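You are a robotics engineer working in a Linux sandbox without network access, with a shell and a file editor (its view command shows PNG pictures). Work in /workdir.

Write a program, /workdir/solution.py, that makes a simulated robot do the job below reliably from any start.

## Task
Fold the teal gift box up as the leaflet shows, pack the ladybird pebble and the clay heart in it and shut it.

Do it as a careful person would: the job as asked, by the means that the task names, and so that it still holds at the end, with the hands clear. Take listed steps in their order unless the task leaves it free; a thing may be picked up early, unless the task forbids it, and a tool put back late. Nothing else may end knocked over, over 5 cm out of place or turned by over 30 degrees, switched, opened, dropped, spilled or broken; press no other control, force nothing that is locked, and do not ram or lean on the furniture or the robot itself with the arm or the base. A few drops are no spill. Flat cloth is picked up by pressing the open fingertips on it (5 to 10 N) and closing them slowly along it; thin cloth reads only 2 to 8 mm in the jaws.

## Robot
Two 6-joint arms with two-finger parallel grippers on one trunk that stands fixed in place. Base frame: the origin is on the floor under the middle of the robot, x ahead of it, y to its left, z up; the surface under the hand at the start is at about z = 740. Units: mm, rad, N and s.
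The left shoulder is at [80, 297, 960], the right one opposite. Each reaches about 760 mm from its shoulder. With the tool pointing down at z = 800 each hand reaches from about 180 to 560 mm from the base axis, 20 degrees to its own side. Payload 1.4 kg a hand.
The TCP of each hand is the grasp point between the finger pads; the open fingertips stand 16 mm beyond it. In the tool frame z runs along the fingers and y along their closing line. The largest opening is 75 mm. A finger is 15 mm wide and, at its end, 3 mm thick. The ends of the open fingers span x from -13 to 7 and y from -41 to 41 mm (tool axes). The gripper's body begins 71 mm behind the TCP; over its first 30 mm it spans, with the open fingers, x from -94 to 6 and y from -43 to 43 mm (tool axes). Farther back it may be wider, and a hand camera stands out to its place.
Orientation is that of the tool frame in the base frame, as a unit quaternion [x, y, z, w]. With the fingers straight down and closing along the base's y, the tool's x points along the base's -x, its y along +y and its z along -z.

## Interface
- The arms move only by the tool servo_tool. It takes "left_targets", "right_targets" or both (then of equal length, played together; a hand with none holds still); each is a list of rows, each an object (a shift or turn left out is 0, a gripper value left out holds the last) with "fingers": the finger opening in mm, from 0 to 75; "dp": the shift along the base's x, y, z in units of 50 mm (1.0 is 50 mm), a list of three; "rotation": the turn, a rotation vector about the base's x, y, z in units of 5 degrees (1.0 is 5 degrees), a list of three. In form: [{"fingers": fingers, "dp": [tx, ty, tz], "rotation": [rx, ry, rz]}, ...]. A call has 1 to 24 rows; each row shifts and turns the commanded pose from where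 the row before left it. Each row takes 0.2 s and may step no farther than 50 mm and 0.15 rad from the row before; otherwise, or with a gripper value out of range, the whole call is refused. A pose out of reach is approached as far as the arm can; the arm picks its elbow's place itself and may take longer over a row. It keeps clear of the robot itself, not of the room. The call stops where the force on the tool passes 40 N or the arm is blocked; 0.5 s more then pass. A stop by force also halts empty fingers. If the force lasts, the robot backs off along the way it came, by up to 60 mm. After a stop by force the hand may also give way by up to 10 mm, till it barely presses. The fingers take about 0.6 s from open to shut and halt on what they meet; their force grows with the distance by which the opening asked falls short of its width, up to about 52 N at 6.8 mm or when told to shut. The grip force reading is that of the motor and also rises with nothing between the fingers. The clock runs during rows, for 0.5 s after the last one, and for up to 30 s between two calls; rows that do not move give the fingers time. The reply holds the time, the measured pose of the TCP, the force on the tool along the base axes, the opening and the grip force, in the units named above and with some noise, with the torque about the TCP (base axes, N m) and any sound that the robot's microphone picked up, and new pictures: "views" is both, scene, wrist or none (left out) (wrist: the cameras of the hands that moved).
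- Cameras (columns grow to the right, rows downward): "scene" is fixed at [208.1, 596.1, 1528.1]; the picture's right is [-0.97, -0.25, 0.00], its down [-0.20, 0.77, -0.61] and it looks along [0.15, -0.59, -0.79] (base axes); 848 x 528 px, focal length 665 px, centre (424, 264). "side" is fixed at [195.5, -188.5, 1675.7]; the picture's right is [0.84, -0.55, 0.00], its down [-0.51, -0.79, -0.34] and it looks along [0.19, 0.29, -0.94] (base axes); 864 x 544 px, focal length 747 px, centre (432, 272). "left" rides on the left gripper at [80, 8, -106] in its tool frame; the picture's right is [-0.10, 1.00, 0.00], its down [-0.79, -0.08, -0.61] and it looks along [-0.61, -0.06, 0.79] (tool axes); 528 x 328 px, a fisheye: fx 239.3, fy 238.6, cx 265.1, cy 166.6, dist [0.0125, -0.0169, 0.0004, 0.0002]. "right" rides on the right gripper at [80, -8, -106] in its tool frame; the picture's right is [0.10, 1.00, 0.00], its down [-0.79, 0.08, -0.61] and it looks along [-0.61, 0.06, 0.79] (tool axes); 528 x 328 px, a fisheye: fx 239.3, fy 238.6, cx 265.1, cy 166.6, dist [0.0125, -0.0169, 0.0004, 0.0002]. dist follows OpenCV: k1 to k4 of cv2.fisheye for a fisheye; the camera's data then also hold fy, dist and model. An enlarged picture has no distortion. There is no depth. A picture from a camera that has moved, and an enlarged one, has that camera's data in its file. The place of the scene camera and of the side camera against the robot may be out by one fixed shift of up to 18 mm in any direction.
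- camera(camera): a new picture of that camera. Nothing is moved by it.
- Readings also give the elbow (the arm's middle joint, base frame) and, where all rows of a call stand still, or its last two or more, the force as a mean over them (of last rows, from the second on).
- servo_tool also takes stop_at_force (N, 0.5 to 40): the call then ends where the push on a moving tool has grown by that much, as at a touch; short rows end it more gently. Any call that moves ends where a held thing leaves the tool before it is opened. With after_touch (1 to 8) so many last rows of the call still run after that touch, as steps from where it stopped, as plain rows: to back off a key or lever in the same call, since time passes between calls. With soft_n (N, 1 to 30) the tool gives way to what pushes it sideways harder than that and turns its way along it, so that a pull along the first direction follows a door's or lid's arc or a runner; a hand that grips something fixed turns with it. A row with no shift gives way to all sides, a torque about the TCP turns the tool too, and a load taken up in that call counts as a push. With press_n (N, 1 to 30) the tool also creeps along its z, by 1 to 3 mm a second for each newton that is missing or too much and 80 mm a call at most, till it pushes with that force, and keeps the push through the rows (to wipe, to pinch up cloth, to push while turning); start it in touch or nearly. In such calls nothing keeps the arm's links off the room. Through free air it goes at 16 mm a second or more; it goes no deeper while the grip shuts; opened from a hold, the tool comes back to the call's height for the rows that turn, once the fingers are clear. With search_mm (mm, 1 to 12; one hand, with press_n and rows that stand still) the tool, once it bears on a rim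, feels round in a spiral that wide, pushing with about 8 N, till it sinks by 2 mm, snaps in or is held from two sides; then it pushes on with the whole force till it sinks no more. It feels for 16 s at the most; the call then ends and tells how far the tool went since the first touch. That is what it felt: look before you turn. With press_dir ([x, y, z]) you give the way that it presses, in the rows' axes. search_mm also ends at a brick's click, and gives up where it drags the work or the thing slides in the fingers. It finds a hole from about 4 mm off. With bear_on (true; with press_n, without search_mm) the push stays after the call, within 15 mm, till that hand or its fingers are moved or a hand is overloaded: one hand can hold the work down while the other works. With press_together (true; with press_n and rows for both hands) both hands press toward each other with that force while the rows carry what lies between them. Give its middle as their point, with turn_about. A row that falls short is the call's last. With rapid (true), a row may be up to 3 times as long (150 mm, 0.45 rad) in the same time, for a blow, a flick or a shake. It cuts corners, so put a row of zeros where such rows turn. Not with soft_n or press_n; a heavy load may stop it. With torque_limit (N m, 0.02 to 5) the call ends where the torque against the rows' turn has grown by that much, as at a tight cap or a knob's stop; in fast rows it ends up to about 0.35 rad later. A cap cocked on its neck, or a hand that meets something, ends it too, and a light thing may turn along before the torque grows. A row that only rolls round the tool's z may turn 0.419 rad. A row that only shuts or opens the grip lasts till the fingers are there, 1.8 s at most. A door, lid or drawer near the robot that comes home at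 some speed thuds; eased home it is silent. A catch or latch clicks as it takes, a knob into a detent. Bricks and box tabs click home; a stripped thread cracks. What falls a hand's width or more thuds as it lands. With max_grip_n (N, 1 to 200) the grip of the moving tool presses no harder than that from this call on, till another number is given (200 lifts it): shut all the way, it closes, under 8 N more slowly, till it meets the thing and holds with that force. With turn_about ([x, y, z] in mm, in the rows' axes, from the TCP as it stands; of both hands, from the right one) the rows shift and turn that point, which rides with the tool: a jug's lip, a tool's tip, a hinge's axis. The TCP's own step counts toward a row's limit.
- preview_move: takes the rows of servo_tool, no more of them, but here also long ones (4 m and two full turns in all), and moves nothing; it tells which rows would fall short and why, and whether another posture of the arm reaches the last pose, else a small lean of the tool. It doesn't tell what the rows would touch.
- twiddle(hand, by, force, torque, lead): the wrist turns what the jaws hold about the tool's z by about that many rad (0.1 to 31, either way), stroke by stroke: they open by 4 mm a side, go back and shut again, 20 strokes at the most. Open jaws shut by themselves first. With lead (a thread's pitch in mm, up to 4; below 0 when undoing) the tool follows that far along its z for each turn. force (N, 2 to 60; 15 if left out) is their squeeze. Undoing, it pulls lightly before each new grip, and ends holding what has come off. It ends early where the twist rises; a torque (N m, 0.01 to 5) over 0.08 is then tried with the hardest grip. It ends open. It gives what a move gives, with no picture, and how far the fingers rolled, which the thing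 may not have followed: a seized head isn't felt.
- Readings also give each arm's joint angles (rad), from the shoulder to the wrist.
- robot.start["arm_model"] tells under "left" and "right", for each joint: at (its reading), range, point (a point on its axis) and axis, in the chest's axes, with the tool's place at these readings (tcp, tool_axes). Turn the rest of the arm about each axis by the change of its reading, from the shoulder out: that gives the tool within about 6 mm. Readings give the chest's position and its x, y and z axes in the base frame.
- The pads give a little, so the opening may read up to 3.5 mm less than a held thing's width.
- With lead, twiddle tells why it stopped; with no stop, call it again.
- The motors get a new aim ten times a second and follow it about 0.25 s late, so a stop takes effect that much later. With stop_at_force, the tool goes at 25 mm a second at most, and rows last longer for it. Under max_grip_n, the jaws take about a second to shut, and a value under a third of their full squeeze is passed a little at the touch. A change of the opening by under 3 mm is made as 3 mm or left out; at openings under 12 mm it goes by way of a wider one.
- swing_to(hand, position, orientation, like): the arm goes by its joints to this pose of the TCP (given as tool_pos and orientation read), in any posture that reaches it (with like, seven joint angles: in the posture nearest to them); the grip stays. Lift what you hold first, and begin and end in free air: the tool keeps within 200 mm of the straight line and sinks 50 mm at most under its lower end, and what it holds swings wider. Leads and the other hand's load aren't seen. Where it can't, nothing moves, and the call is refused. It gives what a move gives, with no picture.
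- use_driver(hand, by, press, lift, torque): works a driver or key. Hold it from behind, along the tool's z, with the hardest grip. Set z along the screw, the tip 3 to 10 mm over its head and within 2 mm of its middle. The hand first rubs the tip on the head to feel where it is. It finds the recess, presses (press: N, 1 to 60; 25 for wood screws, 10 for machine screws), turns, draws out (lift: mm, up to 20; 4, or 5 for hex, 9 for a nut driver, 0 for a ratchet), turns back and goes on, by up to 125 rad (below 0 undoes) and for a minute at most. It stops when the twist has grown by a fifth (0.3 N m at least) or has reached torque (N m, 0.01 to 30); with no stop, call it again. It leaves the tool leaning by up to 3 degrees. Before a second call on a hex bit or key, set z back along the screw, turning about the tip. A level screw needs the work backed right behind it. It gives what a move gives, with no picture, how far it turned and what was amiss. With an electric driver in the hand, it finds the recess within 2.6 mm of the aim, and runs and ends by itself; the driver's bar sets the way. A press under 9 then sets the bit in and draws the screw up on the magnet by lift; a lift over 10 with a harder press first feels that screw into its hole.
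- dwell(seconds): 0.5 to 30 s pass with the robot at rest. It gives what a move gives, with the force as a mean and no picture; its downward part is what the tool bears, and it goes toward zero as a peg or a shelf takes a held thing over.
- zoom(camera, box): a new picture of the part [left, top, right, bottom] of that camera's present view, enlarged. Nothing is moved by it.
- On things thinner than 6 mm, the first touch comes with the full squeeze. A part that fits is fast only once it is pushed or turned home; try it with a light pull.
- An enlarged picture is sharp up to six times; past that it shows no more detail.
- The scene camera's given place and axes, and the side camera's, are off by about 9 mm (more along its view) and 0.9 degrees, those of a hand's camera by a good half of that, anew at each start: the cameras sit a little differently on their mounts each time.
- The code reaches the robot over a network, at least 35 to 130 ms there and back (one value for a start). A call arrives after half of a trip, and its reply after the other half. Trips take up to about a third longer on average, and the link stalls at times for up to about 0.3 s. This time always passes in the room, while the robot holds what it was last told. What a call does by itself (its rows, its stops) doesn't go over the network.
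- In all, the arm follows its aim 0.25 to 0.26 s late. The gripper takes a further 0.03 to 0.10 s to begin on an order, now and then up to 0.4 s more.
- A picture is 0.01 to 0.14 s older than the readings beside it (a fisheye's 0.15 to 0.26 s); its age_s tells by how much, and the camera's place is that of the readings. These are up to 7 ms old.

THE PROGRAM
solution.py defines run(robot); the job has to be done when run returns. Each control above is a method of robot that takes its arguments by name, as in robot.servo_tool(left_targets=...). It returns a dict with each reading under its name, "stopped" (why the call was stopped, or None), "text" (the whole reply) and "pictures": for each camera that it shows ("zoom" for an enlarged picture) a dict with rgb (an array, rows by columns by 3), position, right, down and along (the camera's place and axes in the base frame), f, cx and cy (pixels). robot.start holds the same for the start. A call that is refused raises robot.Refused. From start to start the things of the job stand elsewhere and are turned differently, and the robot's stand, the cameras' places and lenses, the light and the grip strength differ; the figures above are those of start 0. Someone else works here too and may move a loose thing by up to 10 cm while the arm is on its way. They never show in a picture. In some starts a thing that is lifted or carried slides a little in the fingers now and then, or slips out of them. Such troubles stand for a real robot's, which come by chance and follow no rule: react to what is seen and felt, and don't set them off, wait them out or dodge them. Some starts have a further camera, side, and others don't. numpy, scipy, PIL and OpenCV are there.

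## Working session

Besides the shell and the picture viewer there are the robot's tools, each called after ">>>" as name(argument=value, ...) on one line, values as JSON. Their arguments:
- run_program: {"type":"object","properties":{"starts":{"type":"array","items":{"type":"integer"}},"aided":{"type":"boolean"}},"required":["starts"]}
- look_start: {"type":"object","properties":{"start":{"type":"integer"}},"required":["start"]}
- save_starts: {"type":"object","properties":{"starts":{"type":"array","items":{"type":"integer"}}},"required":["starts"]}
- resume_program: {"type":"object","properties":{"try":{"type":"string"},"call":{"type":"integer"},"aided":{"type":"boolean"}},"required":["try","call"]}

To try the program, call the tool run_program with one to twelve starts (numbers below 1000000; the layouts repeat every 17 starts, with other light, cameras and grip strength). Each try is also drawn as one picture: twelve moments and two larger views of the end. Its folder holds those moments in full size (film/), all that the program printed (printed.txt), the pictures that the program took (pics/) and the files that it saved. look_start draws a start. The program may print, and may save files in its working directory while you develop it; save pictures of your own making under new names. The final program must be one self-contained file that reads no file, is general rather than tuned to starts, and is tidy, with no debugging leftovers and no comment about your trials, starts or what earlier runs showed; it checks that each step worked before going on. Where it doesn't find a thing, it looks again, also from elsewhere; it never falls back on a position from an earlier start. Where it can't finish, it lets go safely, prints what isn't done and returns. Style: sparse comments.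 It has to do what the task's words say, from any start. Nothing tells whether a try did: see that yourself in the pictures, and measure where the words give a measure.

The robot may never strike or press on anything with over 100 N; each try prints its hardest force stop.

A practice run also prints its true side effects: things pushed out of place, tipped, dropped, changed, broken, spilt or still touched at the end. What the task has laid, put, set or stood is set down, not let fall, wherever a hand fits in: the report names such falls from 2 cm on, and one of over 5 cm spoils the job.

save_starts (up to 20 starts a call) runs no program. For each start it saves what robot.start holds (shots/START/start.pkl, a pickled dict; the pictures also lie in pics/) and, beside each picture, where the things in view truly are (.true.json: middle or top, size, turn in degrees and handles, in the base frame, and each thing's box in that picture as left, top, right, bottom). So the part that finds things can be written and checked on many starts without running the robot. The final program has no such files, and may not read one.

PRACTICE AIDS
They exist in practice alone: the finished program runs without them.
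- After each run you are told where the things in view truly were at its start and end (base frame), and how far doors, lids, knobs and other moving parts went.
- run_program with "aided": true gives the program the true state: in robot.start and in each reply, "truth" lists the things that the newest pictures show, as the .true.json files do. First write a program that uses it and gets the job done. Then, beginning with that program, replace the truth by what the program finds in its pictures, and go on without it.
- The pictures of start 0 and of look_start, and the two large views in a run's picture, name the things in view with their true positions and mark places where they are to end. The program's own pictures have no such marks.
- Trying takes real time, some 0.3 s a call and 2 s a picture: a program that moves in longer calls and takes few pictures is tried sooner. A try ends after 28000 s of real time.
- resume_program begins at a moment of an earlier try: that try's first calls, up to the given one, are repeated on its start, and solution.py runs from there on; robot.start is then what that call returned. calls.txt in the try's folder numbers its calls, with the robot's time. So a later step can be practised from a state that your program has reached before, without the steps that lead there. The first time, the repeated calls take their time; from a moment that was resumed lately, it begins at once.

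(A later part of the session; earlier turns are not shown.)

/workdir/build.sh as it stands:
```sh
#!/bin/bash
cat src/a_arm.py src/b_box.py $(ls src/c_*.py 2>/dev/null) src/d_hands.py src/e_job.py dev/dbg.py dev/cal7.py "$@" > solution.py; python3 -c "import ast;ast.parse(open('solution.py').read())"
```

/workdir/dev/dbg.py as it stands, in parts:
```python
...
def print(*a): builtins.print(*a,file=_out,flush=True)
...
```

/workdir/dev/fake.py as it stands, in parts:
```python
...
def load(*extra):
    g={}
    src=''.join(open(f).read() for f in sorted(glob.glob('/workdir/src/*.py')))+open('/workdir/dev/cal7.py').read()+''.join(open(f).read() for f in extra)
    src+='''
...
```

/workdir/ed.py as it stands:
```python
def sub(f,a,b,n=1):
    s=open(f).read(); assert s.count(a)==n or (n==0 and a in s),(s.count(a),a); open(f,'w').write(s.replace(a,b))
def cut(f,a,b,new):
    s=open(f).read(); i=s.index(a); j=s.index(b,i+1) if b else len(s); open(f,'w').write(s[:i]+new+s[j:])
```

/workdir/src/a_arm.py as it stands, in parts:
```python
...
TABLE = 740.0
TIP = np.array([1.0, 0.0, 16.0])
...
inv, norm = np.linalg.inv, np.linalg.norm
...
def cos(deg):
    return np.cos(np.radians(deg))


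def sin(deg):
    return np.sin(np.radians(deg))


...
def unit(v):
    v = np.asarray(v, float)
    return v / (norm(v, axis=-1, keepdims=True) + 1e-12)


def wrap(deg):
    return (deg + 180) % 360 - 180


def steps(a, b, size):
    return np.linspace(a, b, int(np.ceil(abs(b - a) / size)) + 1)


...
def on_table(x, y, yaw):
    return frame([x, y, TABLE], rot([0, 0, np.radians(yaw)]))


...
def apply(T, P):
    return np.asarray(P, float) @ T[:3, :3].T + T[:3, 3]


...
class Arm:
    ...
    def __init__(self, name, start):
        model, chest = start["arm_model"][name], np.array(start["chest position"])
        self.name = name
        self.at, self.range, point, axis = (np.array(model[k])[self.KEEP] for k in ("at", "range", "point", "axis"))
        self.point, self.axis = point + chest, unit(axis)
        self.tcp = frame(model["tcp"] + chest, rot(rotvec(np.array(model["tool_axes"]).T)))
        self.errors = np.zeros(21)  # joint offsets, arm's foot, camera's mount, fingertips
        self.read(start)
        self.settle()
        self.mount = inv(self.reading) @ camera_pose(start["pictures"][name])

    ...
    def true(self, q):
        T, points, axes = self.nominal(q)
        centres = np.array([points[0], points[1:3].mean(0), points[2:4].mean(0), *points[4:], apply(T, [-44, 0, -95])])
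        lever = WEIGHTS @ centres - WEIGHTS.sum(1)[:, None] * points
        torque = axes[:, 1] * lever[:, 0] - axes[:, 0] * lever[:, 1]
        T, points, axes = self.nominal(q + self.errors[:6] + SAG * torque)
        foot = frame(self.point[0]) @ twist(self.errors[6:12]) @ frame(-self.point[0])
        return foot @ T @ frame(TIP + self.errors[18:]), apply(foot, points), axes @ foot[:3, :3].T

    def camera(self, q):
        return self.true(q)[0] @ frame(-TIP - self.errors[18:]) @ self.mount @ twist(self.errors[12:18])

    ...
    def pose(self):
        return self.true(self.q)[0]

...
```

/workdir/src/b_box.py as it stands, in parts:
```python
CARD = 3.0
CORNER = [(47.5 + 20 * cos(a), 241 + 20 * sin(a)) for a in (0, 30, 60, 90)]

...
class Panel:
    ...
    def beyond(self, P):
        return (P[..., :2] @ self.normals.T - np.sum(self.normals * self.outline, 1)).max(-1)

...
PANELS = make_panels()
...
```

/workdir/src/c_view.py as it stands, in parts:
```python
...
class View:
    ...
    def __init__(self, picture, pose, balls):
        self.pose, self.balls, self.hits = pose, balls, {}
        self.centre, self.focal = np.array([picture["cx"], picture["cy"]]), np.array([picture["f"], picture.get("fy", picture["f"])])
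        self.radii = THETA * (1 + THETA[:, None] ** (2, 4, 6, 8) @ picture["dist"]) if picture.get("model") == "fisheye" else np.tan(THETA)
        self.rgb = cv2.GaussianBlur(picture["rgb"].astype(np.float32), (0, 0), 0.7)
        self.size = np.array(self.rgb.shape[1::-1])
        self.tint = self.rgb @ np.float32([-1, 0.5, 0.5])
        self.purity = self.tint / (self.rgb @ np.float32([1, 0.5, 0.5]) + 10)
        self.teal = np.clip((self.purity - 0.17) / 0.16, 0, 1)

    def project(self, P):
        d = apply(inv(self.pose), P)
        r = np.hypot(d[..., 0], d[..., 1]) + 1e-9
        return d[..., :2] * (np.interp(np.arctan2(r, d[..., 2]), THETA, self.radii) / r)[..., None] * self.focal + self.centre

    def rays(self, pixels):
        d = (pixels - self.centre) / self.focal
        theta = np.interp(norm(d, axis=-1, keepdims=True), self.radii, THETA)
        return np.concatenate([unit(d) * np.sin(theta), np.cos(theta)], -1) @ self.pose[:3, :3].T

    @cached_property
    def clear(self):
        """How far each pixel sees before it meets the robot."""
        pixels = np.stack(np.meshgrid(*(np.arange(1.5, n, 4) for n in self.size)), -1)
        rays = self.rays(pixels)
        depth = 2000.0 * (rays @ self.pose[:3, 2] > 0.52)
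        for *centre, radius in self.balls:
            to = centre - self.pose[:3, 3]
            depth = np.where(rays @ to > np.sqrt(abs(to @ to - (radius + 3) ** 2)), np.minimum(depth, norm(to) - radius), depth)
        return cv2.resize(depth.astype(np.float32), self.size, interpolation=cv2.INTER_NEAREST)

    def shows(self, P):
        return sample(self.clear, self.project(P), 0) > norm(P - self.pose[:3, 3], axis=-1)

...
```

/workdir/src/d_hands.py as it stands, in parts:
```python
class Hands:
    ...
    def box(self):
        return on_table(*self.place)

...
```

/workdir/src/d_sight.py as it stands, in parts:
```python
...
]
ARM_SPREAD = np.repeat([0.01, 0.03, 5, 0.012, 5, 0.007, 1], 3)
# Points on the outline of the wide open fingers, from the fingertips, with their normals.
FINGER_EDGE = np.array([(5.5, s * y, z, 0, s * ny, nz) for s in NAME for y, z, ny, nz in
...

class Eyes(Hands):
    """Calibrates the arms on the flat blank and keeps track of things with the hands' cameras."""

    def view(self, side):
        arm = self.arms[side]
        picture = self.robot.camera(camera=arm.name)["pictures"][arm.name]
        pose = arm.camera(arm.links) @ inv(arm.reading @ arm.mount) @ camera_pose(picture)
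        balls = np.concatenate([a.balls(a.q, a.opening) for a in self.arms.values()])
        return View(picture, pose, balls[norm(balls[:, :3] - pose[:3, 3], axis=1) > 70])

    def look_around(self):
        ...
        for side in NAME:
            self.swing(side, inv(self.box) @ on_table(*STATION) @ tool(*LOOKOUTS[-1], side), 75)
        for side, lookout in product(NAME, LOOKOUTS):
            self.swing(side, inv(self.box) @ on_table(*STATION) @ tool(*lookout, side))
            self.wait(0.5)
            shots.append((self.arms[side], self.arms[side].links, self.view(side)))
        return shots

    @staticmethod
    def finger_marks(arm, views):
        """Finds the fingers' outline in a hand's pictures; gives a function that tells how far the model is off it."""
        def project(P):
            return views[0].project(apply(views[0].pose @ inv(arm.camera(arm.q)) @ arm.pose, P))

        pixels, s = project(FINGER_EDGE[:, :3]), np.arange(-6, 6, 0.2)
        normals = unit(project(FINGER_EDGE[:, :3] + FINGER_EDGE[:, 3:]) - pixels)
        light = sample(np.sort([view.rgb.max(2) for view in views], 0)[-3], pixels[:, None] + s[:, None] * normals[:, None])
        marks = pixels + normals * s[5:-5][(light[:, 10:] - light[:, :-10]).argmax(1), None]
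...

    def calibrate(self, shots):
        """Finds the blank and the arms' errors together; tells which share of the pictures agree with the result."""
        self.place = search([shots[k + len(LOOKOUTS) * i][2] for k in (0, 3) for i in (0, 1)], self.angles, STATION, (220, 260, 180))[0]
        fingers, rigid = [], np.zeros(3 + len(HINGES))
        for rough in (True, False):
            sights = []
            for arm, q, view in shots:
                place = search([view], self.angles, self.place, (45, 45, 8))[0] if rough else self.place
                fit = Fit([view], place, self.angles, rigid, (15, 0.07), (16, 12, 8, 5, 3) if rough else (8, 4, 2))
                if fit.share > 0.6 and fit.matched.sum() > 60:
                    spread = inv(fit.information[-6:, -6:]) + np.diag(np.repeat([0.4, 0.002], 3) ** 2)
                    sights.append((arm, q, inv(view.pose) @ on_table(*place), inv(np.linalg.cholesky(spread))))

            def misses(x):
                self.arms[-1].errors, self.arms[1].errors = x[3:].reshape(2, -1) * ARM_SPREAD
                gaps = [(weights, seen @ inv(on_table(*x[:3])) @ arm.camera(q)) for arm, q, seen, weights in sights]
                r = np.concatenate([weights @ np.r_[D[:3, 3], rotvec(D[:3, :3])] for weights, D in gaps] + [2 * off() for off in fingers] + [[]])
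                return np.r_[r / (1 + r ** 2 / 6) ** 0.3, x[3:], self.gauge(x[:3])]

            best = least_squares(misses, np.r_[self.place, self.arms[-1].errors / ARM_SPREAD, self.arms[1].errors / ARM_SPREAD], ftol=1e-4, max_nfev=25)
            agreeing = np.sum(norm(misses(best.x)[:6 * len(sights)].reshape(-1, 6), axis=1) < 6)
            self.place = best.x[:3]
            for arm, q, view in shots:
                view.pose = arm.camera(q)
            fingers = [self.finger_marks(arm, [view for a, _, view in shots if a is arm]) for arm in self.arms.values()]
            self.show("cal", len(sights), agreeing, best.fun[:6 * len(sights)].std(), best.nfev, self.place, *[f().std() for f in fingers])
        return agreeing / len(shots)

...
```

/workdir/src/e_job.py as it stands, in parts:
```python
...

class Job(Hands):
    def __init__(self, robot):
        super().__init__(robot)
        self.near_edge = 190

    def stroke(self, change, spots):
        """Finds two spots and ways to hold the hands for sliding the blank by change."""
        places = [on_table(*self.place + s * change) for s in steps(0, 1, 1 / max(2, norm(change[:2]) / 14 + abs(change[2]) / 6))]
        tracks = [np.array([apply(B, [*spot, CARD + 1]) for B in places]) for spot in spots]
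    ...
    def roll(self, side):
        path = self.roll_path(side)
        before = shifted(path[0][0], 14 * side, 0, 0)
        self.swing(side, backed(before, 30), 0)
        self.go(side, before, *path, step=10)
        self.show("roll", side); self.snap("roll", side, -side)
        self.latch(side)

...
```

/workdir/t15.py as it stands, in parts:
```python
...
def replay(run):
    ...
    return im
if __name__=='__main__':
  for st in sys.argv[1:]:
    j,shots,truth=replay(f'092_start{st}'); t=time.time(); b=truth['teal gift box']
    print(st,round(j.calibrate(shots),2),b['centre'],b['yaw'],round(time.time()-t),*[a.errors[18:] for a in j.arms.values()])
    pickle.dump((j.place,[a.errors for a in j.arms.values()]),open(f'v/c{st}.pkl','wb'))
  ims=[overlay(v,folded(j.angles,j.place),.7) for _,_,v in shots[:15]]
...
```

View /workdir/v/m.png

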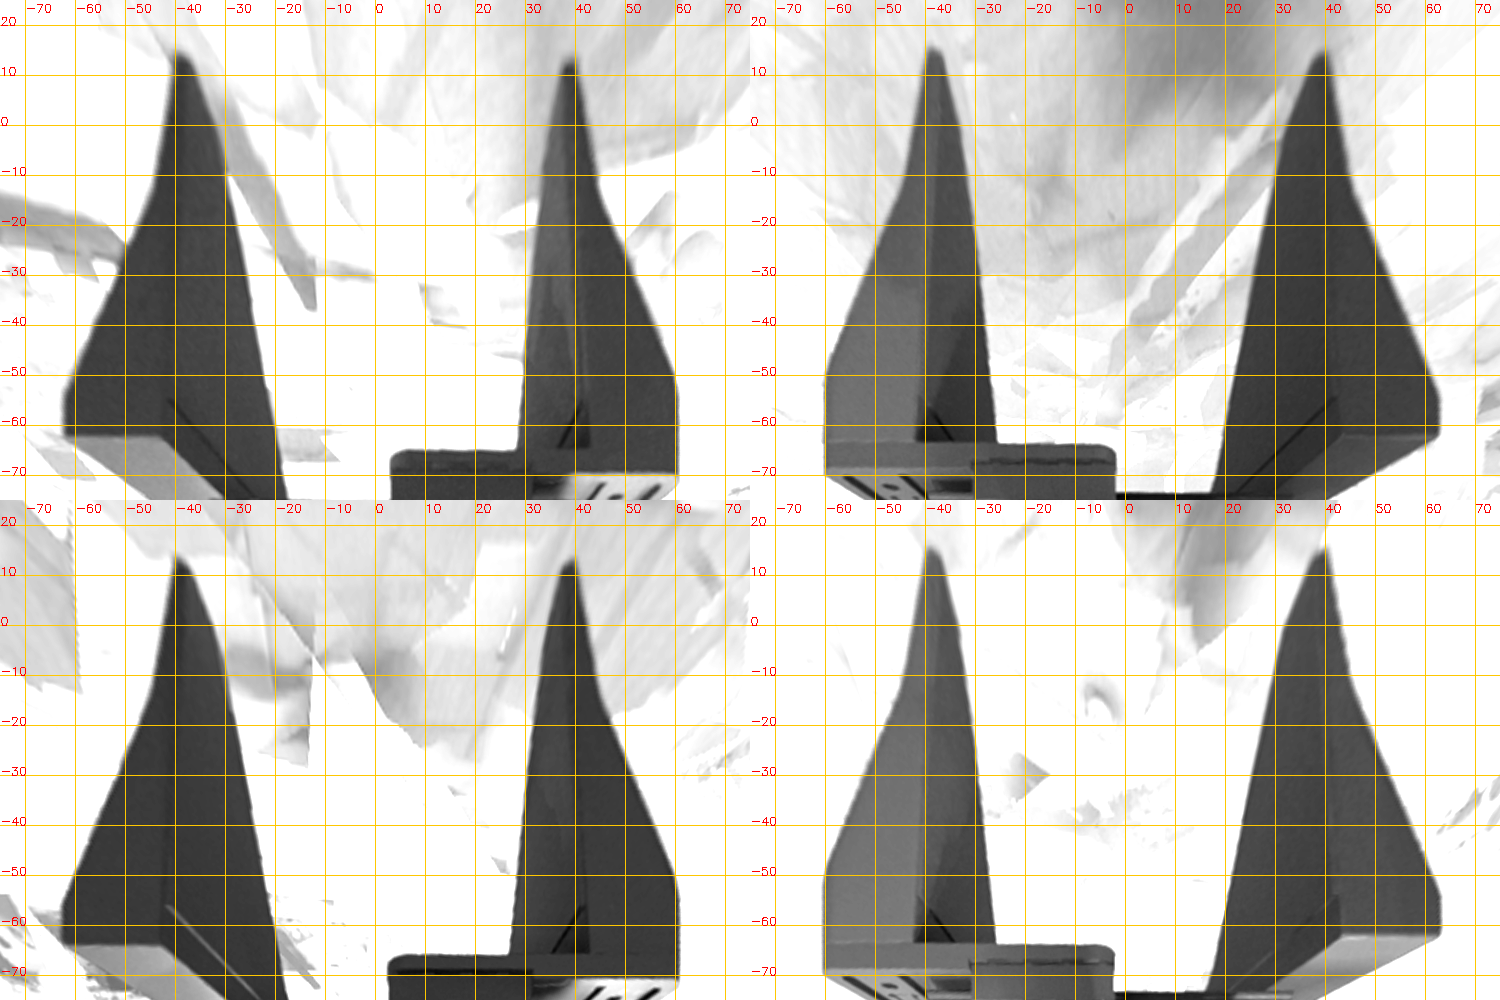

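```bash
cd /workdir && rm -f v/m.png; sed -i 's/^class Job(Hands)/class Job(Eyes)/' src/e_job.py; sed -i 's#cat src/a_arm.py.*src/e_job.py#cat src/*.py#' build.sh; python3 - <<'E'
from ed import *
f='src/c_view.py'
sub(f,'self.pose, self.balls, self.hits = pose, balls, {}','self.pose, self.hits = pose, {}')
sub(f,'''    @cached_property
    def clear(self):''','    def sight(self, balls):')
sub(f,'in self.balls:','in balls:')
sub(f,'''/ 0.16, 0, 1)
''','''/ 0.16, 0, 1)
        self.clear = self.sight(balls)
''')
E
export OMP_NUM_THREADS=1 OPENBLAS_NUM_THREADS=1; python3 t15.py 0 1 4 8 11 16 10
```

```text
cal 25 25 0.6 13 [265.6  98.7 -55.1] 1.17 1.18
cal 25 25 0.57 7 [265.6  98.7 -55.1] 1.02 0.92
0 0.96 [275.0, 98.0, 741.0] -55.0 8 [ 0.2  0.1 -1. ] [ 0.7  0.1 -1.2]
cal 23 23 0.5 13 [ 492.4   54.6 -110.1] 1.07 1.19
cal 26 26 0.5 6 [ 492.7   54.4 -110.2] 0.78 0.8
1 1.0 [481.0, 57.0, 741.0] -110.0 7 [ 0.2  0.3 -0.5] [ 0.9  0.  -1.3]
cal 25 25 0.6 12 [448.4 -70.9  12.1] 1.55 1.27
cal 26 26 0.52 7 [448.6 -71.1  12. ] 1.03 0.93
4 1.0 [445.0, -62.0, 741.0] 13.0 8 [ 1.   0.2 -1.4] [ 0.6  0.2 -1.1]
cal 25 25 0.73 11 [ 296.2 -130.5 -101. ] 1.36 1.32
cal 25 25 0.69 8 [ 296.3 -130.5 -101. ] 1.01 0.97
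8 0.96 [309.0, -129.0, 741.0] -100.0 8 [ 0.8  0.3 -1. ] [-0.1  0.5 -0.9]
cal 24 24 0.56 8 [491.   53.  -80.7] 1.39 1.2
cal 26 26 0.52 6 [490.9  52.8 -80.7] 0.99 0.98
11 1.0 [487.0, 58.0, 741.0] -80.0 7 [ 0.6  0.6 -0.8] [ 0.6  0.4 -1.2]
cal 26 26 0.63 10 [ 508.1   79.4 -243.1] 1.36 1.17
cal 26 26 0.58 7 [ 508.2   79.4 -243.1] 0.83 0.93
16 1.0 [510.0, 73.0, 741.0] 116.0 7 [ 1.2  0.4 -1.9] [ 0.5  0.  -1.2]
cal 26 26 0.6 12 [ 501.2  -54.8 -270.3] 1.33 1.24
cal 26 26 0.57 6 [ 501.3  -54.7 -270.3] 1.0 0.97
10 1.0 [509.0, -59.0, 741.0] 89.0 8 [ 1.   0.5 -1.4] [ 1.2 -0.  -1.3]
```

View /workdir/v/m.png

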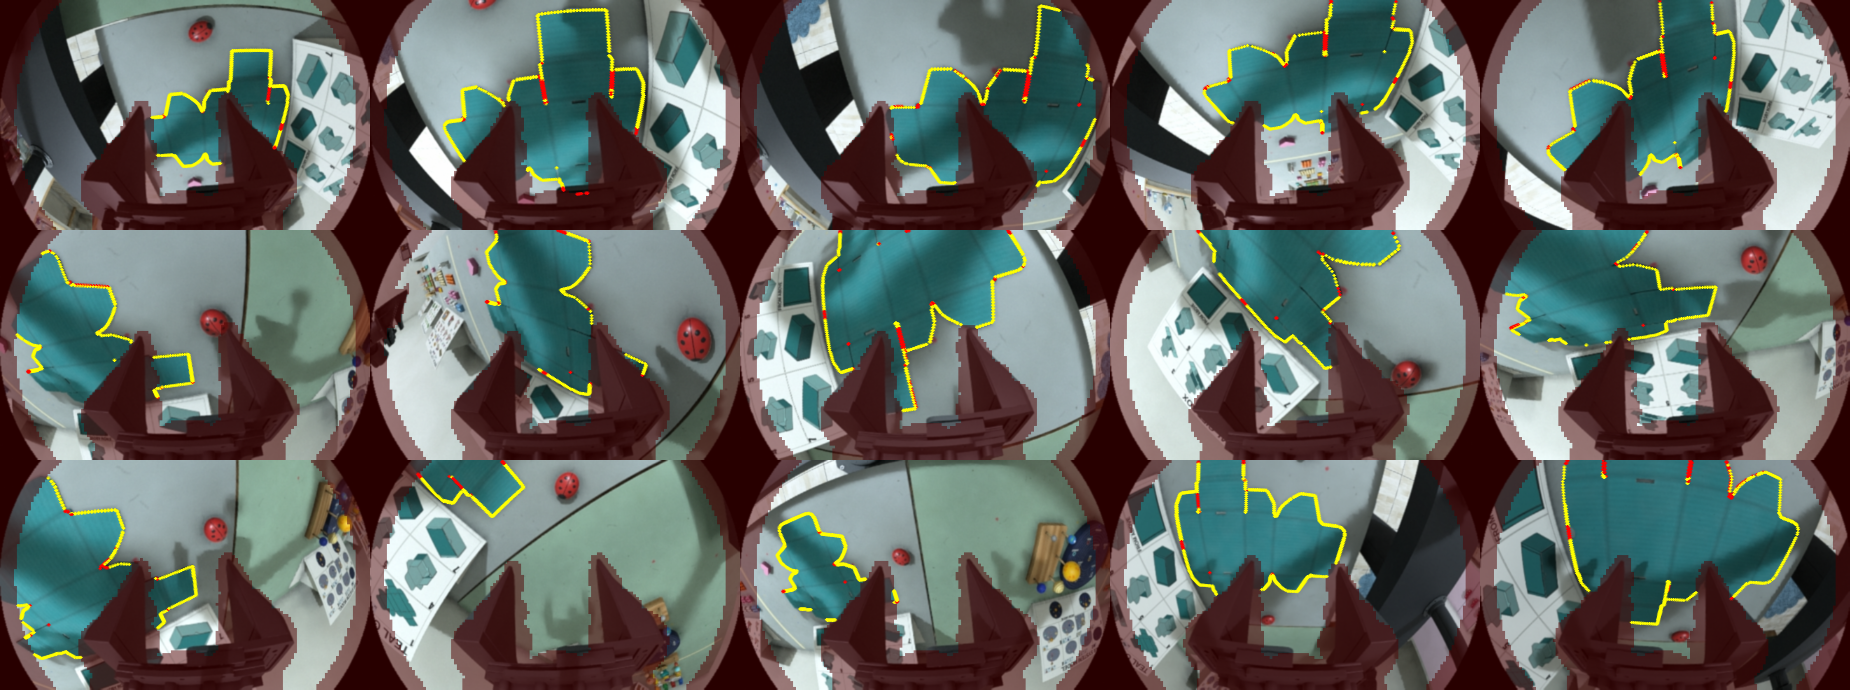

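```bash
cd /workdir && rm -f v/m.png; python3 - <<'E'
from ed import *
f='src/d_sight.py'
cut(f,'# Points on the outline','\n\nclass Eyes','')
cut(f,'    @staticmethod\n    def finger_marks','    def calibrate','')
sub(f,'0.007, 1], 3)','0.007], 3)')
sub(f,'fingers, rigid = [], np.zeros','rigid = np.zeros')
sub(f,' + [2 * off() for off in fingers]','')
cut(f,'            fingers = [','            self.show','')
sub(f,', *[f().std() for f in fingers]','')
sub(f,'self.place = best.x[:3]','self.place = np.r_[best.x[:2], wrap(best.x[2] + 90) - 90]')
f='src/a_arm.py'
sub(f,"np.zeros(21)  # joint offsets, arm's foot, camera's mount, fingertips","np.zeros(18)  # joint offsets, arm's foot, camera's mount")
sub(f,'TIP + self.errors[18:]','TIP'); sub(f,'-TIP - self.errors[18:]','-TIP'); sub(f,'errors[12:18]','errors[12:]')
E
cat > t16.py <<'E'
from t15 import *
def loaded(st):
    j,shots,truth=replay(f'092_start{st}'); j.place,E=pickle.load(open(f'v/c{st}.pkl','rb'))
    for a,e in zip(j.arms.values(),E): a.errors=e[:18]
    for a,q,v in shots: v.pose=a.camera(q)
    return j,[v for _,_,v in shots],truth
if __name__=='__main__':
  ims=[]
  for st in (0,1,4,8,10,11,16):
    j,views,truth=loaded(st)
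    Y,X=np.meshgrid(np.arange(560,-560,-2.5),np.arange(860,80,-2.5)); P=np.stack([X,Y,0*X+740],-1)
    L=apply(inv(j.box),P); d=np.min([p.beyond(L) for p in PANELS.values()],0); ring=(d>8)&(d<60); S=[]
    for v in views:
        im=cv2.remap(v.rgb,v.project(P).astype('f4'),None,1); ok=v.shows(P)&(unit(v.pose[:3,3]-P)[...,2]>.35)
        if (ok&ring).sum()<200: continue
        im/=np.percentile(im[ok&ring],65,axis=0); im[~ok]=np.nan; S.append(im)
    S=np.sort(S,0); n=np.isfinite(S).sum(0); M=np.nan_to_num(np.take_along_axis(S,(n//2)[None],0)[0])
    ims.append(np.clip(M[...,::-1]*140,0,255).astype('u1'))
  ims.append(0*ims[0]); cv2.imwrite('v/m.png',np.vstack([np.hstack(ims[:4]),np.hstack(ims[4:])]))
E
export OMP_NUM_THREADS=1 OPENBLAS_NUM_THREADS=1; time python3 t16.py
```

```text
real	0m6.773s
user	0m6.647s
sys	0m0.353s
```

View /workdir/v/m.png

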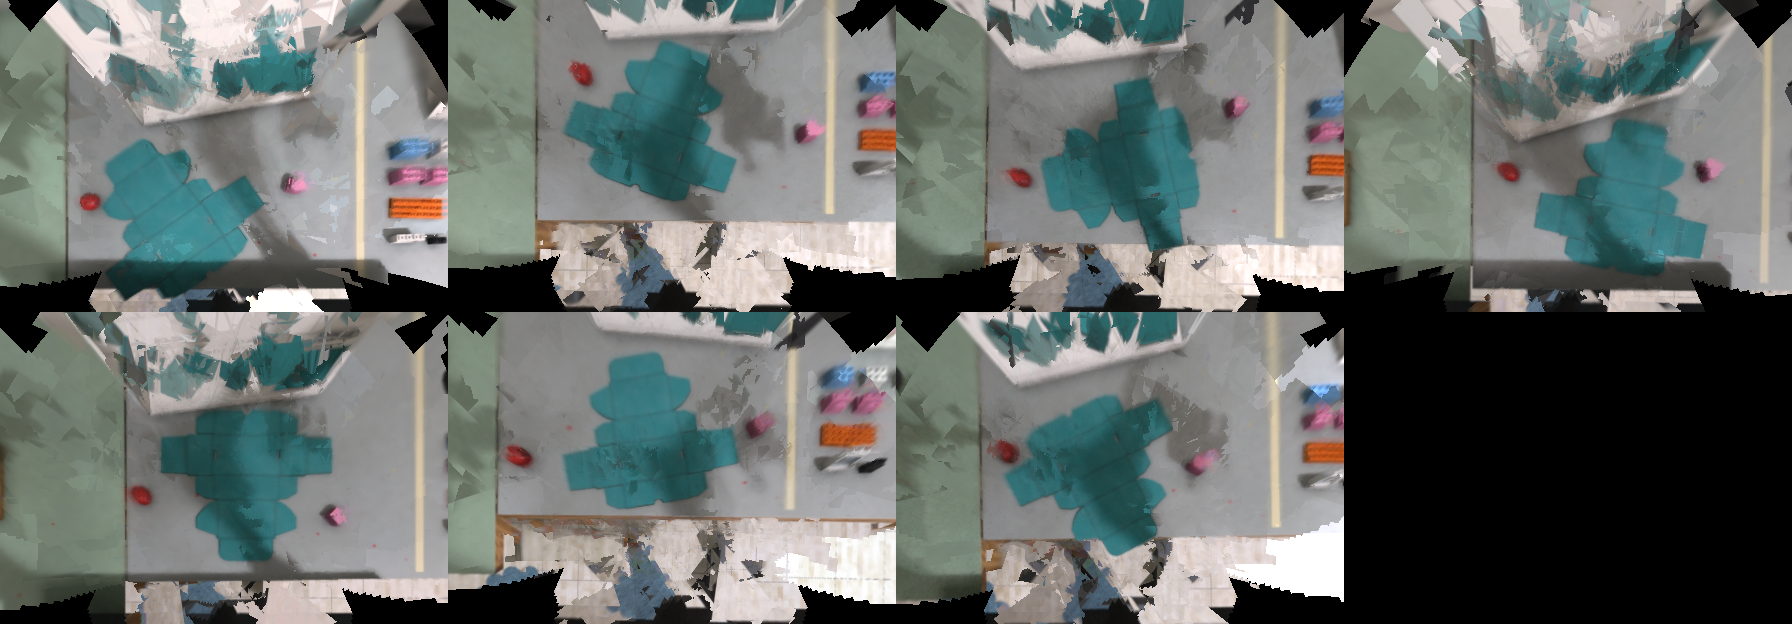

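```bash
cd /workdir && rm -f v/m.png; cat > t17.py <<'E'
from t16 import *
cols=[]
for st in (0,1,4,8,10,11,16):
    j,views,truth=loaded(st); b=truth['teal gift box']; G=j.box@inv(on_table(*b['centre'][:2],b['yaw'])); col=[]
    for n,h in (('clay heart',17),('ladybird pebble',11),('pink two-by-three brick',20)):
        if n not in truth: col.append(0*col[0]); continue
        t=truth[n]; T=G@on_table(*t['centre'][:2],t['yaw']); X,Y=np.meshgrid(np.arange(-50,50,.5),np.arange(50,-50,-.5)); P=apply(T,np.stack([X,Y,0*X+h],-1))
        v=max(views,key=lambda v:v.shows(P[50:150:20,50:150:20]).mean()+unit(v.pose[:3,3]-T[:3,3])[2])
        im=cv2.remap(v.rgb,v.project(P).astype('f4'),None,1); hsv=cv2.cvtColor(im/255,cv2.COLOR_RGB2HSV)
        print(st,n[:5],np.percentile(hsv[80:120,80:120].reshape(-1,3)*(1,100,100),50,axis=0).round(),end=' ')
        im=np.ascontiguousarray(im[...,::-1].astype('u1')); cv2.rectangle(im,(52,60),(148,140),(0,255,255)); col.append(im)
    print('table',np.median(cv2.remap(v.rgb,v.project(P).astype('f4'),None,1)[:10].reshape(-1,3),0).round()); cols.append(np.vstack(col))
cv2.imwrite('v/m.png',np.hstack(cols))
E
python3 t17.py
```

```text
0 clay  [327.  33.  87.] 0 ladyb [358.  65.  71.] 0 pink  [325.  37.  79.] table [ 92. 129. 137.]
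1 clay  [334.  37.  81.] 1 ladyb [ 1. 68. 59.] 1 pink  [334.  42.  66.] table [ 88. 124. 161.]
4 clay  [334.  37.  81.] 4 ladyb [357.  71.  48.] 4 pink  [333.  42.  73.] table [54. 55. 57.]
8 clay  [333.  33.  97.] 8 ladyb [359.  66.  70.] table [136. 143. 145.]
10 clay  [324.  31.  86.] 10 ladyb [ 1. 65. 57.] 10 pink  [324.  36.  73.] table [ 85. 133. 176.]
11 clay  [334.  36.  87.] 11 ladyb [ 2. 65. 63.] 11 pink  [334.  40.  78.] table [ 99. 135. 173.]
16 clay  [336.  35.  82.] 16 ladyb [ 2. 74. 51.] 16 pink  [335.  40.  68.] table [ 82. 119. 148.]
```

View /workdir/v/m.png

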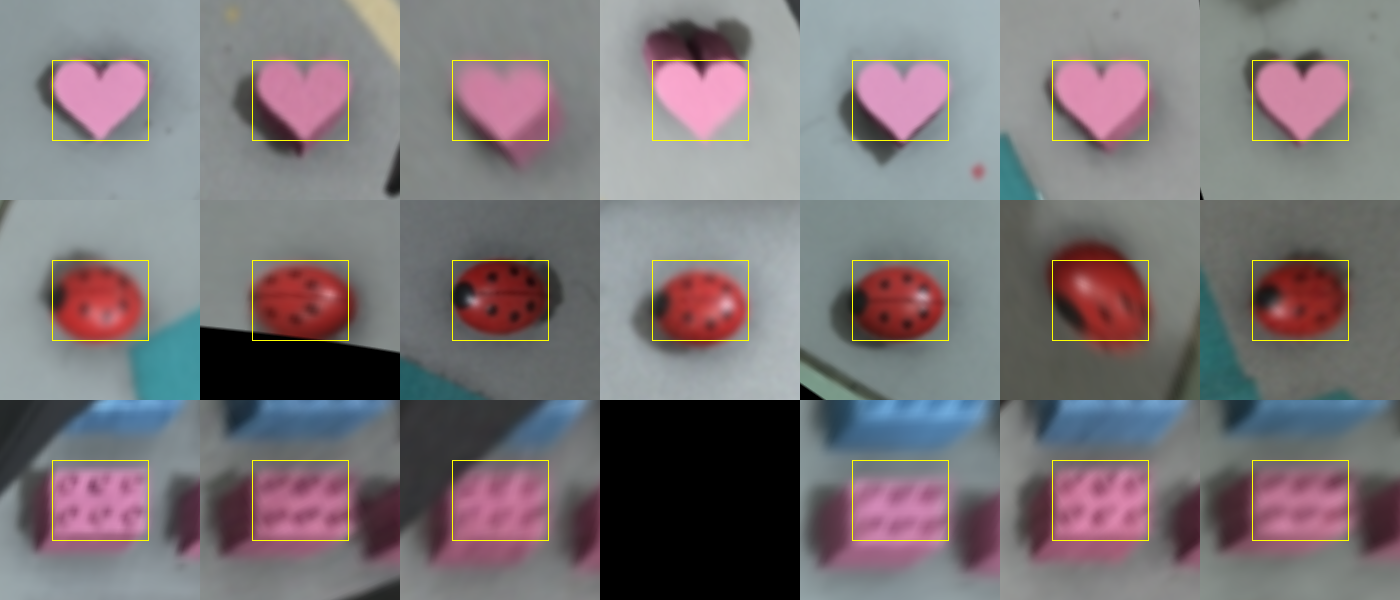

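```bash
cd /workdir && rm -f v/m.png; cat > src/c_world.py <<'E'


def arc(x, y, rx, ry, first, last):
    return [(x + rx * cos(a), y + ry * sin(a)) for a in steps(first, last, 20)]


class Item:
    """A thing to be packed: its colour, its outline at several heights, and its grips (x, y, turn of the jaws)."""

    def __init__(self, name, hues, saturation, outline, layers, grips):
        self.name, self.hues, self.saturation, self.grips = name, hues, saturation, grips
        self.layers = np.array([[(scale * x, scale * y, z) for x, y in outline] for z, scale in layers])
        self.place = None

    def colour(self, rgb):
        hue, saturation, value = cv2.split(cv2.cvtColor(rgb / 255, cv2.COLOR_RGB2HSV))
        return ((hue - self.hues[0]) % 360 < self.hues[1] - self.hues[0]) & (saturation > self.saturation) & (value > 0.14)

    def sightings(self, view):
        """For each patch of this colour: how well the shape fits it, and at which place."""
        def stamp(outlines):
            image = np.zeros((200, 200), np.uint8)
            for outline in outlines:
                cv2.fillPoly(image, [np.int32((view.ground(outline, 11) - centre + 100) * 8)], 1, shift=3)
            moments = cv2.moments(image)
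            return image, np.array([moments["m10"], moments["m01"]]) / max(moments["m00"], 1)

        mask = self.colour(cv2.resize(view.rgb, None, fx=2, fy=2))
        for contour in cv2.findContours(np.uint8(mask), cv2.RETR_EXTERNAL, cv2.CHAIN_APPROX_NONE)[0]:
            outline = contour[:, 0] / 2 - 0.25
            patch = view.ground(outline, 11)
            if view.rays(outline)[:, 2].max() > -0.2 or not 500 < cv2.contourArea(np.float32(patch)) < 5000:
                continue
            centre, fits = patch.mean(0), []
            seen, middle = stamp([outline])
            for yaw in range(0, 360, 6):
                model, offset = stamp(view.project(apply(on_table(*centre, yaw), self.layers)))
                model = np.roll(model, np.round(middle - offset).astype(int), (1, 0))
                fits.append((np.count_nonzero(model & seen) / np.count_nonzero(model | seen), *centre + middle - offset, yaw))
            yield max(fits)


def make_items():
    pebble = Item("ladybird pebble", (347, 372), 0.42, arc(0, 0, 24, 19, -152, 152), [(11 + 11 * sin(a), cos(a)) for a in range(-60, 61, 20)], [(0, 0, 0)])
    heart = Item("clay heart", (300, 347), 0.19, [(0, -20), *arc(11, 7, 13, 13, -49, 148), *arc(-11, 7, 13, 13, 32, 229)],
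                 [(z, 1) for z in steps(0, 17, 4)], [(-5, 3, 41), (5, 3, -41)])
    return {-1: pebble, 1: heart}


class Table:
    """A map of the bare table round the blank."""

    GRID = np.stack(np.meshgrid(np.arange(80, 900, 5), np.arange(-600, 600, 5), [TABLE], indexing="ij"), -1)[:, :, 0]

    def __init__(self, views, place):
        apart = np.min([panel.beyond(apply(inv(on_table(*place)), self.GRID)) for panel in PANELS.values()], 0)
        votes = np.zeros(apart.shape)
        for view in views:
            rgb = cv2.remap(view.rgb, np.float32(view.project(self.GRID)), None, cv2.INTER_LINEAR)
            weight = view.shows(self.GRID) * np.maximum(unit(view.pose[:3, 3] - self.GRID)[..., 2] - 0.3, 0)
            beside = (weight > 0) & (apart > 8) & (apart < 60)
            if beside.sum() > 60:
                shade = np.log((rgb + 5) / (np.percentile(rgb[beside], 65, axis=0) + 5))
                bare = (shade.mean(2) < 0.23) & (np.ptp(shade, axis=2) < 0.11 + 0.12 * np.abs(shade.mean(2)))
                votes += weight * (np.any([bare, *(item.colour(rgb) for item in make_items().values())], 0) - 0.5)
        free = ndi.binary_opening(ndi.binary_closing((votes > 0) | (apart < 12), np.ones((3, 3))), iterations=3)
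        labels = ndi.label(free)[0]
        free = ndi.binary_fill_holes(labels == labels.flat[apart.argmin()])
        x, within = self.GRID[..., 0], free.sum(0) > 40
        self.near_edge = np.median(x[free.argmax(0)[within], 0])
        free |= within & (x < self.near_edge + 60)
        self.margins = 5 * (ndi.distance_transform_edt(free) - ndi.distance_transform_edt(~free))
        behind = (~free & within)[::8, ::8]
        self.balls = np.c_[self.GRID[::8, ::8][behind], -0.6 * self.margins[::8, ::8][behind]]

    def margin(self, P):
        """How far these points lie from whatever bounds the bare table at its back and sides."""
        return ndi.map_coordinates(self.margins, np.moveaxis((np.atleast_2d(P)[..., :2] - self.GRID[0, 0, :2]) / 5, -1, 0), order=1, cval=-100)
E
python3 - <<'E'
from ed import *
sub('src/c_view.py','    def sight(self','''    def ground(self, pixels, height):
        rays, origin = self.rays(pixels), self.pose[:3, 3]
        return origin[:2] + rays[..., :2] * (TABLE + height - origin[2]) / np.minimum(rays[..., 2:], -0.01)

    def sight(self''')
E
cat > t17.py <<'E'
from t16 import *
ims=[]
for st in (0,1,4,8,10,11,16):
    j,views,truth=loaded(st); b=truth['teal gift box']; G=j.box@inv(on_table(*b['centre'][:2],b['yaw'])); t0=time.time()
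    tb=Table(views,j.place); m=tb.margins[::-1,::-1]; im=np.dstack([np.clip(m*2+60*(m>0),0,255)]*2+[np.clip(-m*2,0,255)]).astype('u1'); im[int((895-tb.near_edge)/5)]=(0,255,0); ims.append(im)
    print(st,tb.near_edge,end=' ')
    for it in make_items().values():
        t=truth[it.name]; c=apply(G,t['centre'])[:2]
        S=sorted((s for v in views for s in it.sightings(v)),reverse=True)
        good=[s for s in S if tb.margin(s[1:3])[0]>-25]; bad=[s for s in S if norm(s[1:3]-c)>40]
        print(*[f'{s[0]:.2f}{(s[1:3]-c).round()}{wrap(s[3]-t["yaw"]):.0f}' for s in good[:2]],'bad',round(bad[0][0],2) if bad else 0,end=' | ')
    print(round(time.time()-t0))
cv2.imwrite('v/m.png',np.hstack(ims))
E
export OMP_NUM_THREADS=1 OPENBLAS_NUM_THREADS=1; python3 t17.py
```

```text
0 140.0 0.96[-2. -1.]172 0.95[-3.  1.]-14 bad 0.56 | 0.94[1. 1.]-2 0.94[1. 1.]-2 bad 0.82 | 2
1 195.0 0.95[-2. -2.]-167 0.95[-1. -4.]-167 bad 0.61 | 0.94[ 0. -2.]-4 0.94[ 0. -2.]2 bad 0.85 | 1
4 185.0 0.96[-1. -2.]21 0.96[-3. -0.]177 bad 0.51 | 0.93[-0. -0.]-6 0.93[-1. -0.]0 bad 0.86 | 1
8 135.0 0.96[-3. -1.]-163 0.96[-5. -2.]-175 bad 0.24 | 0.93[2. 0.]0 0.93[1. 0.]-6 bad 0.81 | 1
10 130.0 0.97[-1.  2.]0 0.96[-3. -1.]-180 bad 0 | 0.92[-1.  1.]0 0.89[-3.  1.]0 bad 0.85 | 1
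11 345.0 0.92[-5.  0.]155 0.92[-3. -2.]-19 bad 0.71 | 0.95[1. 0.]-2 0.93[ 1. -1.]-2 bad 0.86 | 1
16 177.5 0.95[ 1. -2.]-157 0.94[-2. -1.]-169 bad 0.53 | 0.95[ 1. -1.]1 0.95[ 2. -1.]1 bad 0.88 | 1
```

View /workdir/v/m.png

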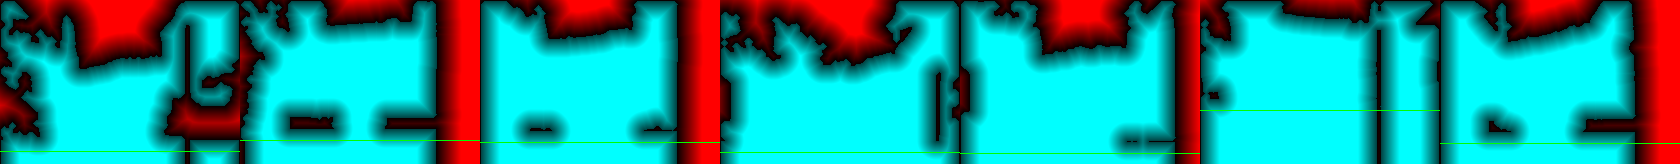

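```bash
cd /workdir && rm -f v/m.png; python3 - <<'E'
from ed import *
f='src/c_world.py'
sub(f,'arc(0, 0, 24, 19, -152, 152)','arc(0, 0, 23.5, 18.5, 0, 340)')
sub(f,'        self.place = None\n','        self.convex, self.place = cv2.isContourConvex(np.float32(outline)), None\n')
sub(f,'outline = contour[:, 0] / 2','outline = (cv2.convexHull(contour) if self.convex else contour)[:, 0] / 2')
cut(f,'        votes = np.zeros','        self.margins = ','''        shades = [np.full(self.GRID.shape, np.nan)]
        for view in views:
            rgb = cv2.remap(view.rgb, np.float32(view.project(self.GRID)), None, cv2.INTER_LINEAR) + 5
            seen = view.shows(self.GRID) & (unit(view.pose[:3, 3] - self.GRID)[..., 2] > 0.35)
            beside = seen & (apart > 8) & (apart < 60)
            if beside.sum() > 60:
                shades.append(np.where(seen[..., None], rgb / np.percentile(rgb[beside], 65, axis=0), np.nan))
        shade = np.take_along_axis(np.sort(shades, 0), np.isfinite(shades).sum(0, keepdims=True) // 2, 0)[0]
        red, green, blue = np.moveaxis(np.log(shade), 2, 0)
        free = (green < 0.22) & (np.abs(2 * green - red - blue) < 0.16) & (np.abs(red - blue) < 0.13 + 0.15 * np.abs(green)) | (apart < 12)
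        for item in make_items().values():
            free |= ndi.binary_dilation(item.colour(np.float32(130 * np.nan_to_num(shade))))
        x, middle = self.GRID[..., 0], apply(on_table(*place), PIVOT)
        rows = free[:, np.abs(self.GRID[0, :, 1] - middle[1]) < 280].mean(1)
        self.near_edge = x[(rows < 0.6) & (x[:, 0] < middle[0]), 0].max(initial=150)
        free = ndi.binary_opening(ndi.binary_closing(free) & (x > self.near_edge + 30), iterations=3)
        labels = ndi.label(free)[0]
        free = labels == labels.flat[norm(self.GRID - middle, axis=2).argmin()]
        free = ndi.binary_fill_holes(free) & ndi.binary_closing(free, iterations=4)
        within = free.sum(0) > 40
        free |= within & (x < self.near_edge + 60)
''')
sub('src/b_box.py','CORNER = ','PIVOT = np.array([0.0, 37, 0])  # the flat blank needs least room to turn about this point\nCORNER = ')
E
export OMP_NUM_THREADS=1 OPENBLAS_NUM_THREADS=1; python3 t17.py
```

```text
0 150.0 0.96[-2. -0.]-8 0.96[-2.  0.]-2 bad 0.61 | 0.95[1. 1.]4 0.94[1. 1.]-2 bad 0.87 | 1
1 310.0 0.96[-1. -4.]19 0.96[-1. -2.]7 bad 0.69 | 0.94[ 0. -2.]2 0.94[ 1. -3.]2 bad 0.88 | 1
4 245.0 0.96[-3. -0.]177 0.96[-4. -0.]-177 bad 0.57 | 0.95[ 0. -1.]0 0.95[-1. -0.]0 bad 0.86 | 1
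8 150.0 0.97[-5.  1.]-7 0.96[-3.  2.]-1 bad 0.28 | 0.93[1. 0.]0 0.93[2. 0.]0 bad 0.85 | 1
10 185.0 0.97[-2.  1.]6 0.97[-2.  1.]6 bad 0 | 0.91[-3.  1.]0 0.91[-2.  0.]6 bad 0.86 | 1
11 350.0 0.94[-3.  0.]179 0.94[-5. -0.]155 bad 0.76 | 0.94[ 3. -1.]-2 0.94[ 1. -2.]4 bad 0.86 | 1
16 290.0 0.95[-2. -1.]-169 0.94[ 0. -2.]-157 bad 0.6 | 0.94[ 2. -1.]1 0.92[ 1. -1.]1 bad 0.89 | 1
```

View /workdir/v/m.png

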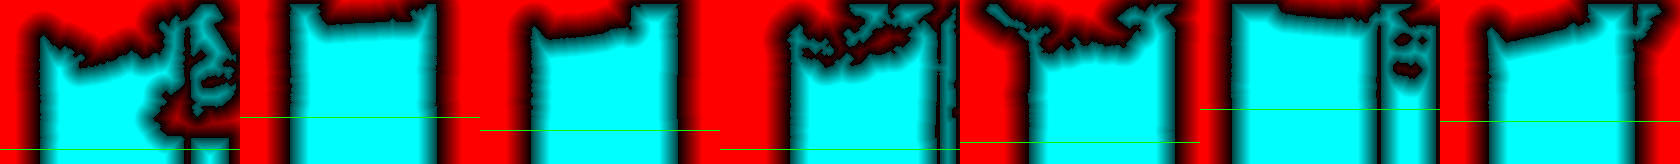

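```bash
cd /workdir && rm -f v/m.png; python3 - <<'E'
from ed import *
f='src/c_world.py'
cut(f,'        red, green, blue =','    def margin','''        red, green, blue = np.moveaxis(np.log(shade), 2, 0)
        bright, teal = green > 0.28, np.minimum(green, blue) - red > 0.35
        tinted = (2 * green - red - blue > 0.17) | (red - blue > 0.14 + 0.15 * np.abs(green))
        x, y, middle = self.GRID[:, 0, 0], self.GRID[0, :, 1], apply(on_table(*place), PIVOT)
        rows = ((bright | teal | tinted) & (apart > 10))[:, np.abs(y - middle[1]) < 280].mean(1) > 0.4
        self.near_edge = x[rows & (x < middle[0] - 60)].max(initial=150)
        columns = (tinted & (apart > 10))[np.abs(x - self.near_edge - 220) < 160].mean(0) > 0.6
        self.sides = y[columns & (y < middle[1])].max(initial=-560), y[columns & (y > middle[1])].min(initial=560)
        print_ = ndi.binary_opening(teal & (apart > 20) & (y > self.sides[0]) & (y < self.sides[1]) & (x > middle[0])[:, None])
        leaflet = np.zeros(apart.shape, np.uint8)
        if print_.any():
            paper = ndi.binary_opening(bright) & (ndi.distance_transform_edt(~print_) < 26)
            cv2.fillConvexPoly(leaflet, cv2.convexHull(np.int32(np.argwhere((print_ | paper).T))), 1)
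        inside = 5 * ndi.distance_transform_edt(leaflet)
        self.margins = np.minimum(5 * ndi.distance_transform_edt(1 - leaflet) - inside, np.minimum(y - self.sides[0], self.sides[1] - y))
        self.balls = np.dstack([self.GRID, 0.65 * inside])[::8, ::8][inside[::8, ::8] > 10]
        self.shade = shade

''')
sub('t17.py',"im=np.dstack([np.clip(m*2+60*(m>0),0,255)]*2+[np.clip(-m*2,0,255)]).astype('u1');","im=np.clip(np.nan_to_num(tb.shade[::-1,::-1,::-1])*140,0,255).astype('u1'); im[np.abs(m-2)<4]=(0,0,255);")
E
export OMP_NUM_THREADS=1 OPENBLAS_NUM_THREADS=1; python3 t17.py | cut -c1-10 | tr '\n' ' '
```

```text
0 150.0 0. 1 310.0 0. 4 245.0 0. 8 150.0 0. 10 185.0 0 11 350.0 0 16 290.0 0 
```

View /workdir/v/m.png

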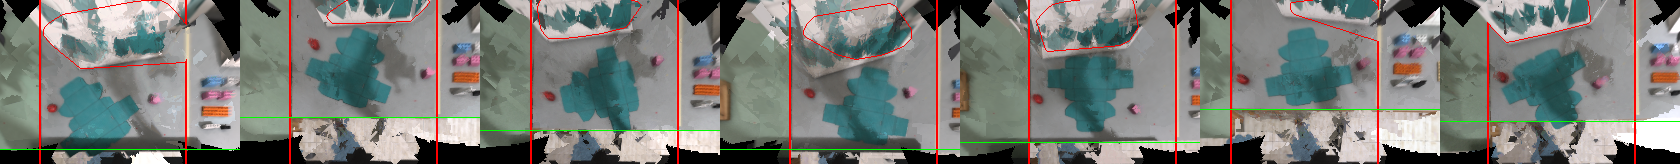

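```bash
cd /workdir && rm -f v/m.png; python3 - <<'E'
from ed import *
f='src/c_world.py'
cut(f,'        shade = np.take_along','    def margin','''        shades, count = np.log(shades), np.isfinite(shades).sum(0)
        red, green, blue = np.moveaxis(np.take_along_axis(np.sort(shades, 0), count[None] // 2, 0)[0], 2, 0)
        tinted = ((2 * green - red - blue > 0.17) | (red - blue > 0.14 + 0.15 * np.abs(green))) & (apart > 10)
        x, y, middle = self.GRID[:, 0, 0], self.GRID[0, :, 1], apply(on_table(*place), PIVOT)
        rows = ((green > 0.25) | tinted)[:, np.abs(y - middle[1]) < 280].mean(1) > 0.4
        self.near_edge = x[rows & (x < middle[0] - 60)].max(initial=150)
        columns = tinted[np.abs(x - self.near_edge - 220) < 160].mean(0) > 0.6
        across = np.minimum(y - y[columns & (y < middle[1])].max(initial=-560), y[columns & (y > middle[1])].min(initial=560) - y)

        # The leaflet's stand: its teal drawings and the white paper round them.
        drawn = (shades @ (-1, 0.5, 0.5) > 0.4).sum(0) > np.maximum(0.2 * count[..., 0], 1)
        drawn = ndi.binary_opening(drawn & (apart > 25) & (across > 0) & (x > middle[0] + 100)[:, None])
        drawn[-1, len(y) // 2] = True
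        away = 5 * ndi.distance_transform_edt(~drawn)
        paper = (away < 40) | ndi.binary_opening((green > 0.25) & (away < 100) & (across > 20))
        stand = cv2.fillConvexPoly(np.zeros(apart.shape, np.uint8), cv2.convexHull(np.int32(np.argwhere(paper.T))), 1)
        inside = 5 * ndi.distance_transform_edt(stand)
        self.margins = np.minimum(5 * ndi.distance_transform_edt(1 - stand) - inside, across)
        self.balls = np.dstack([self.GRID, 0.65 * inside])[::8, ::8][inside[::8, ::8] > 10]
        self.shade = np.exp(np.dstack([red, green, blue]))

''')
E
export OMP_NUM_THREADS=1 OPENBLAS_NUM_THREADS=1; python3 t17.py | cut -c1-10 | tr '\n' ' '
```

```text
0 150.0 0. 1 310.0 0. 4 245.0 0. 8 150.0 0. 10 185.0 0 11 350.0 0 16 290.0 0 
```

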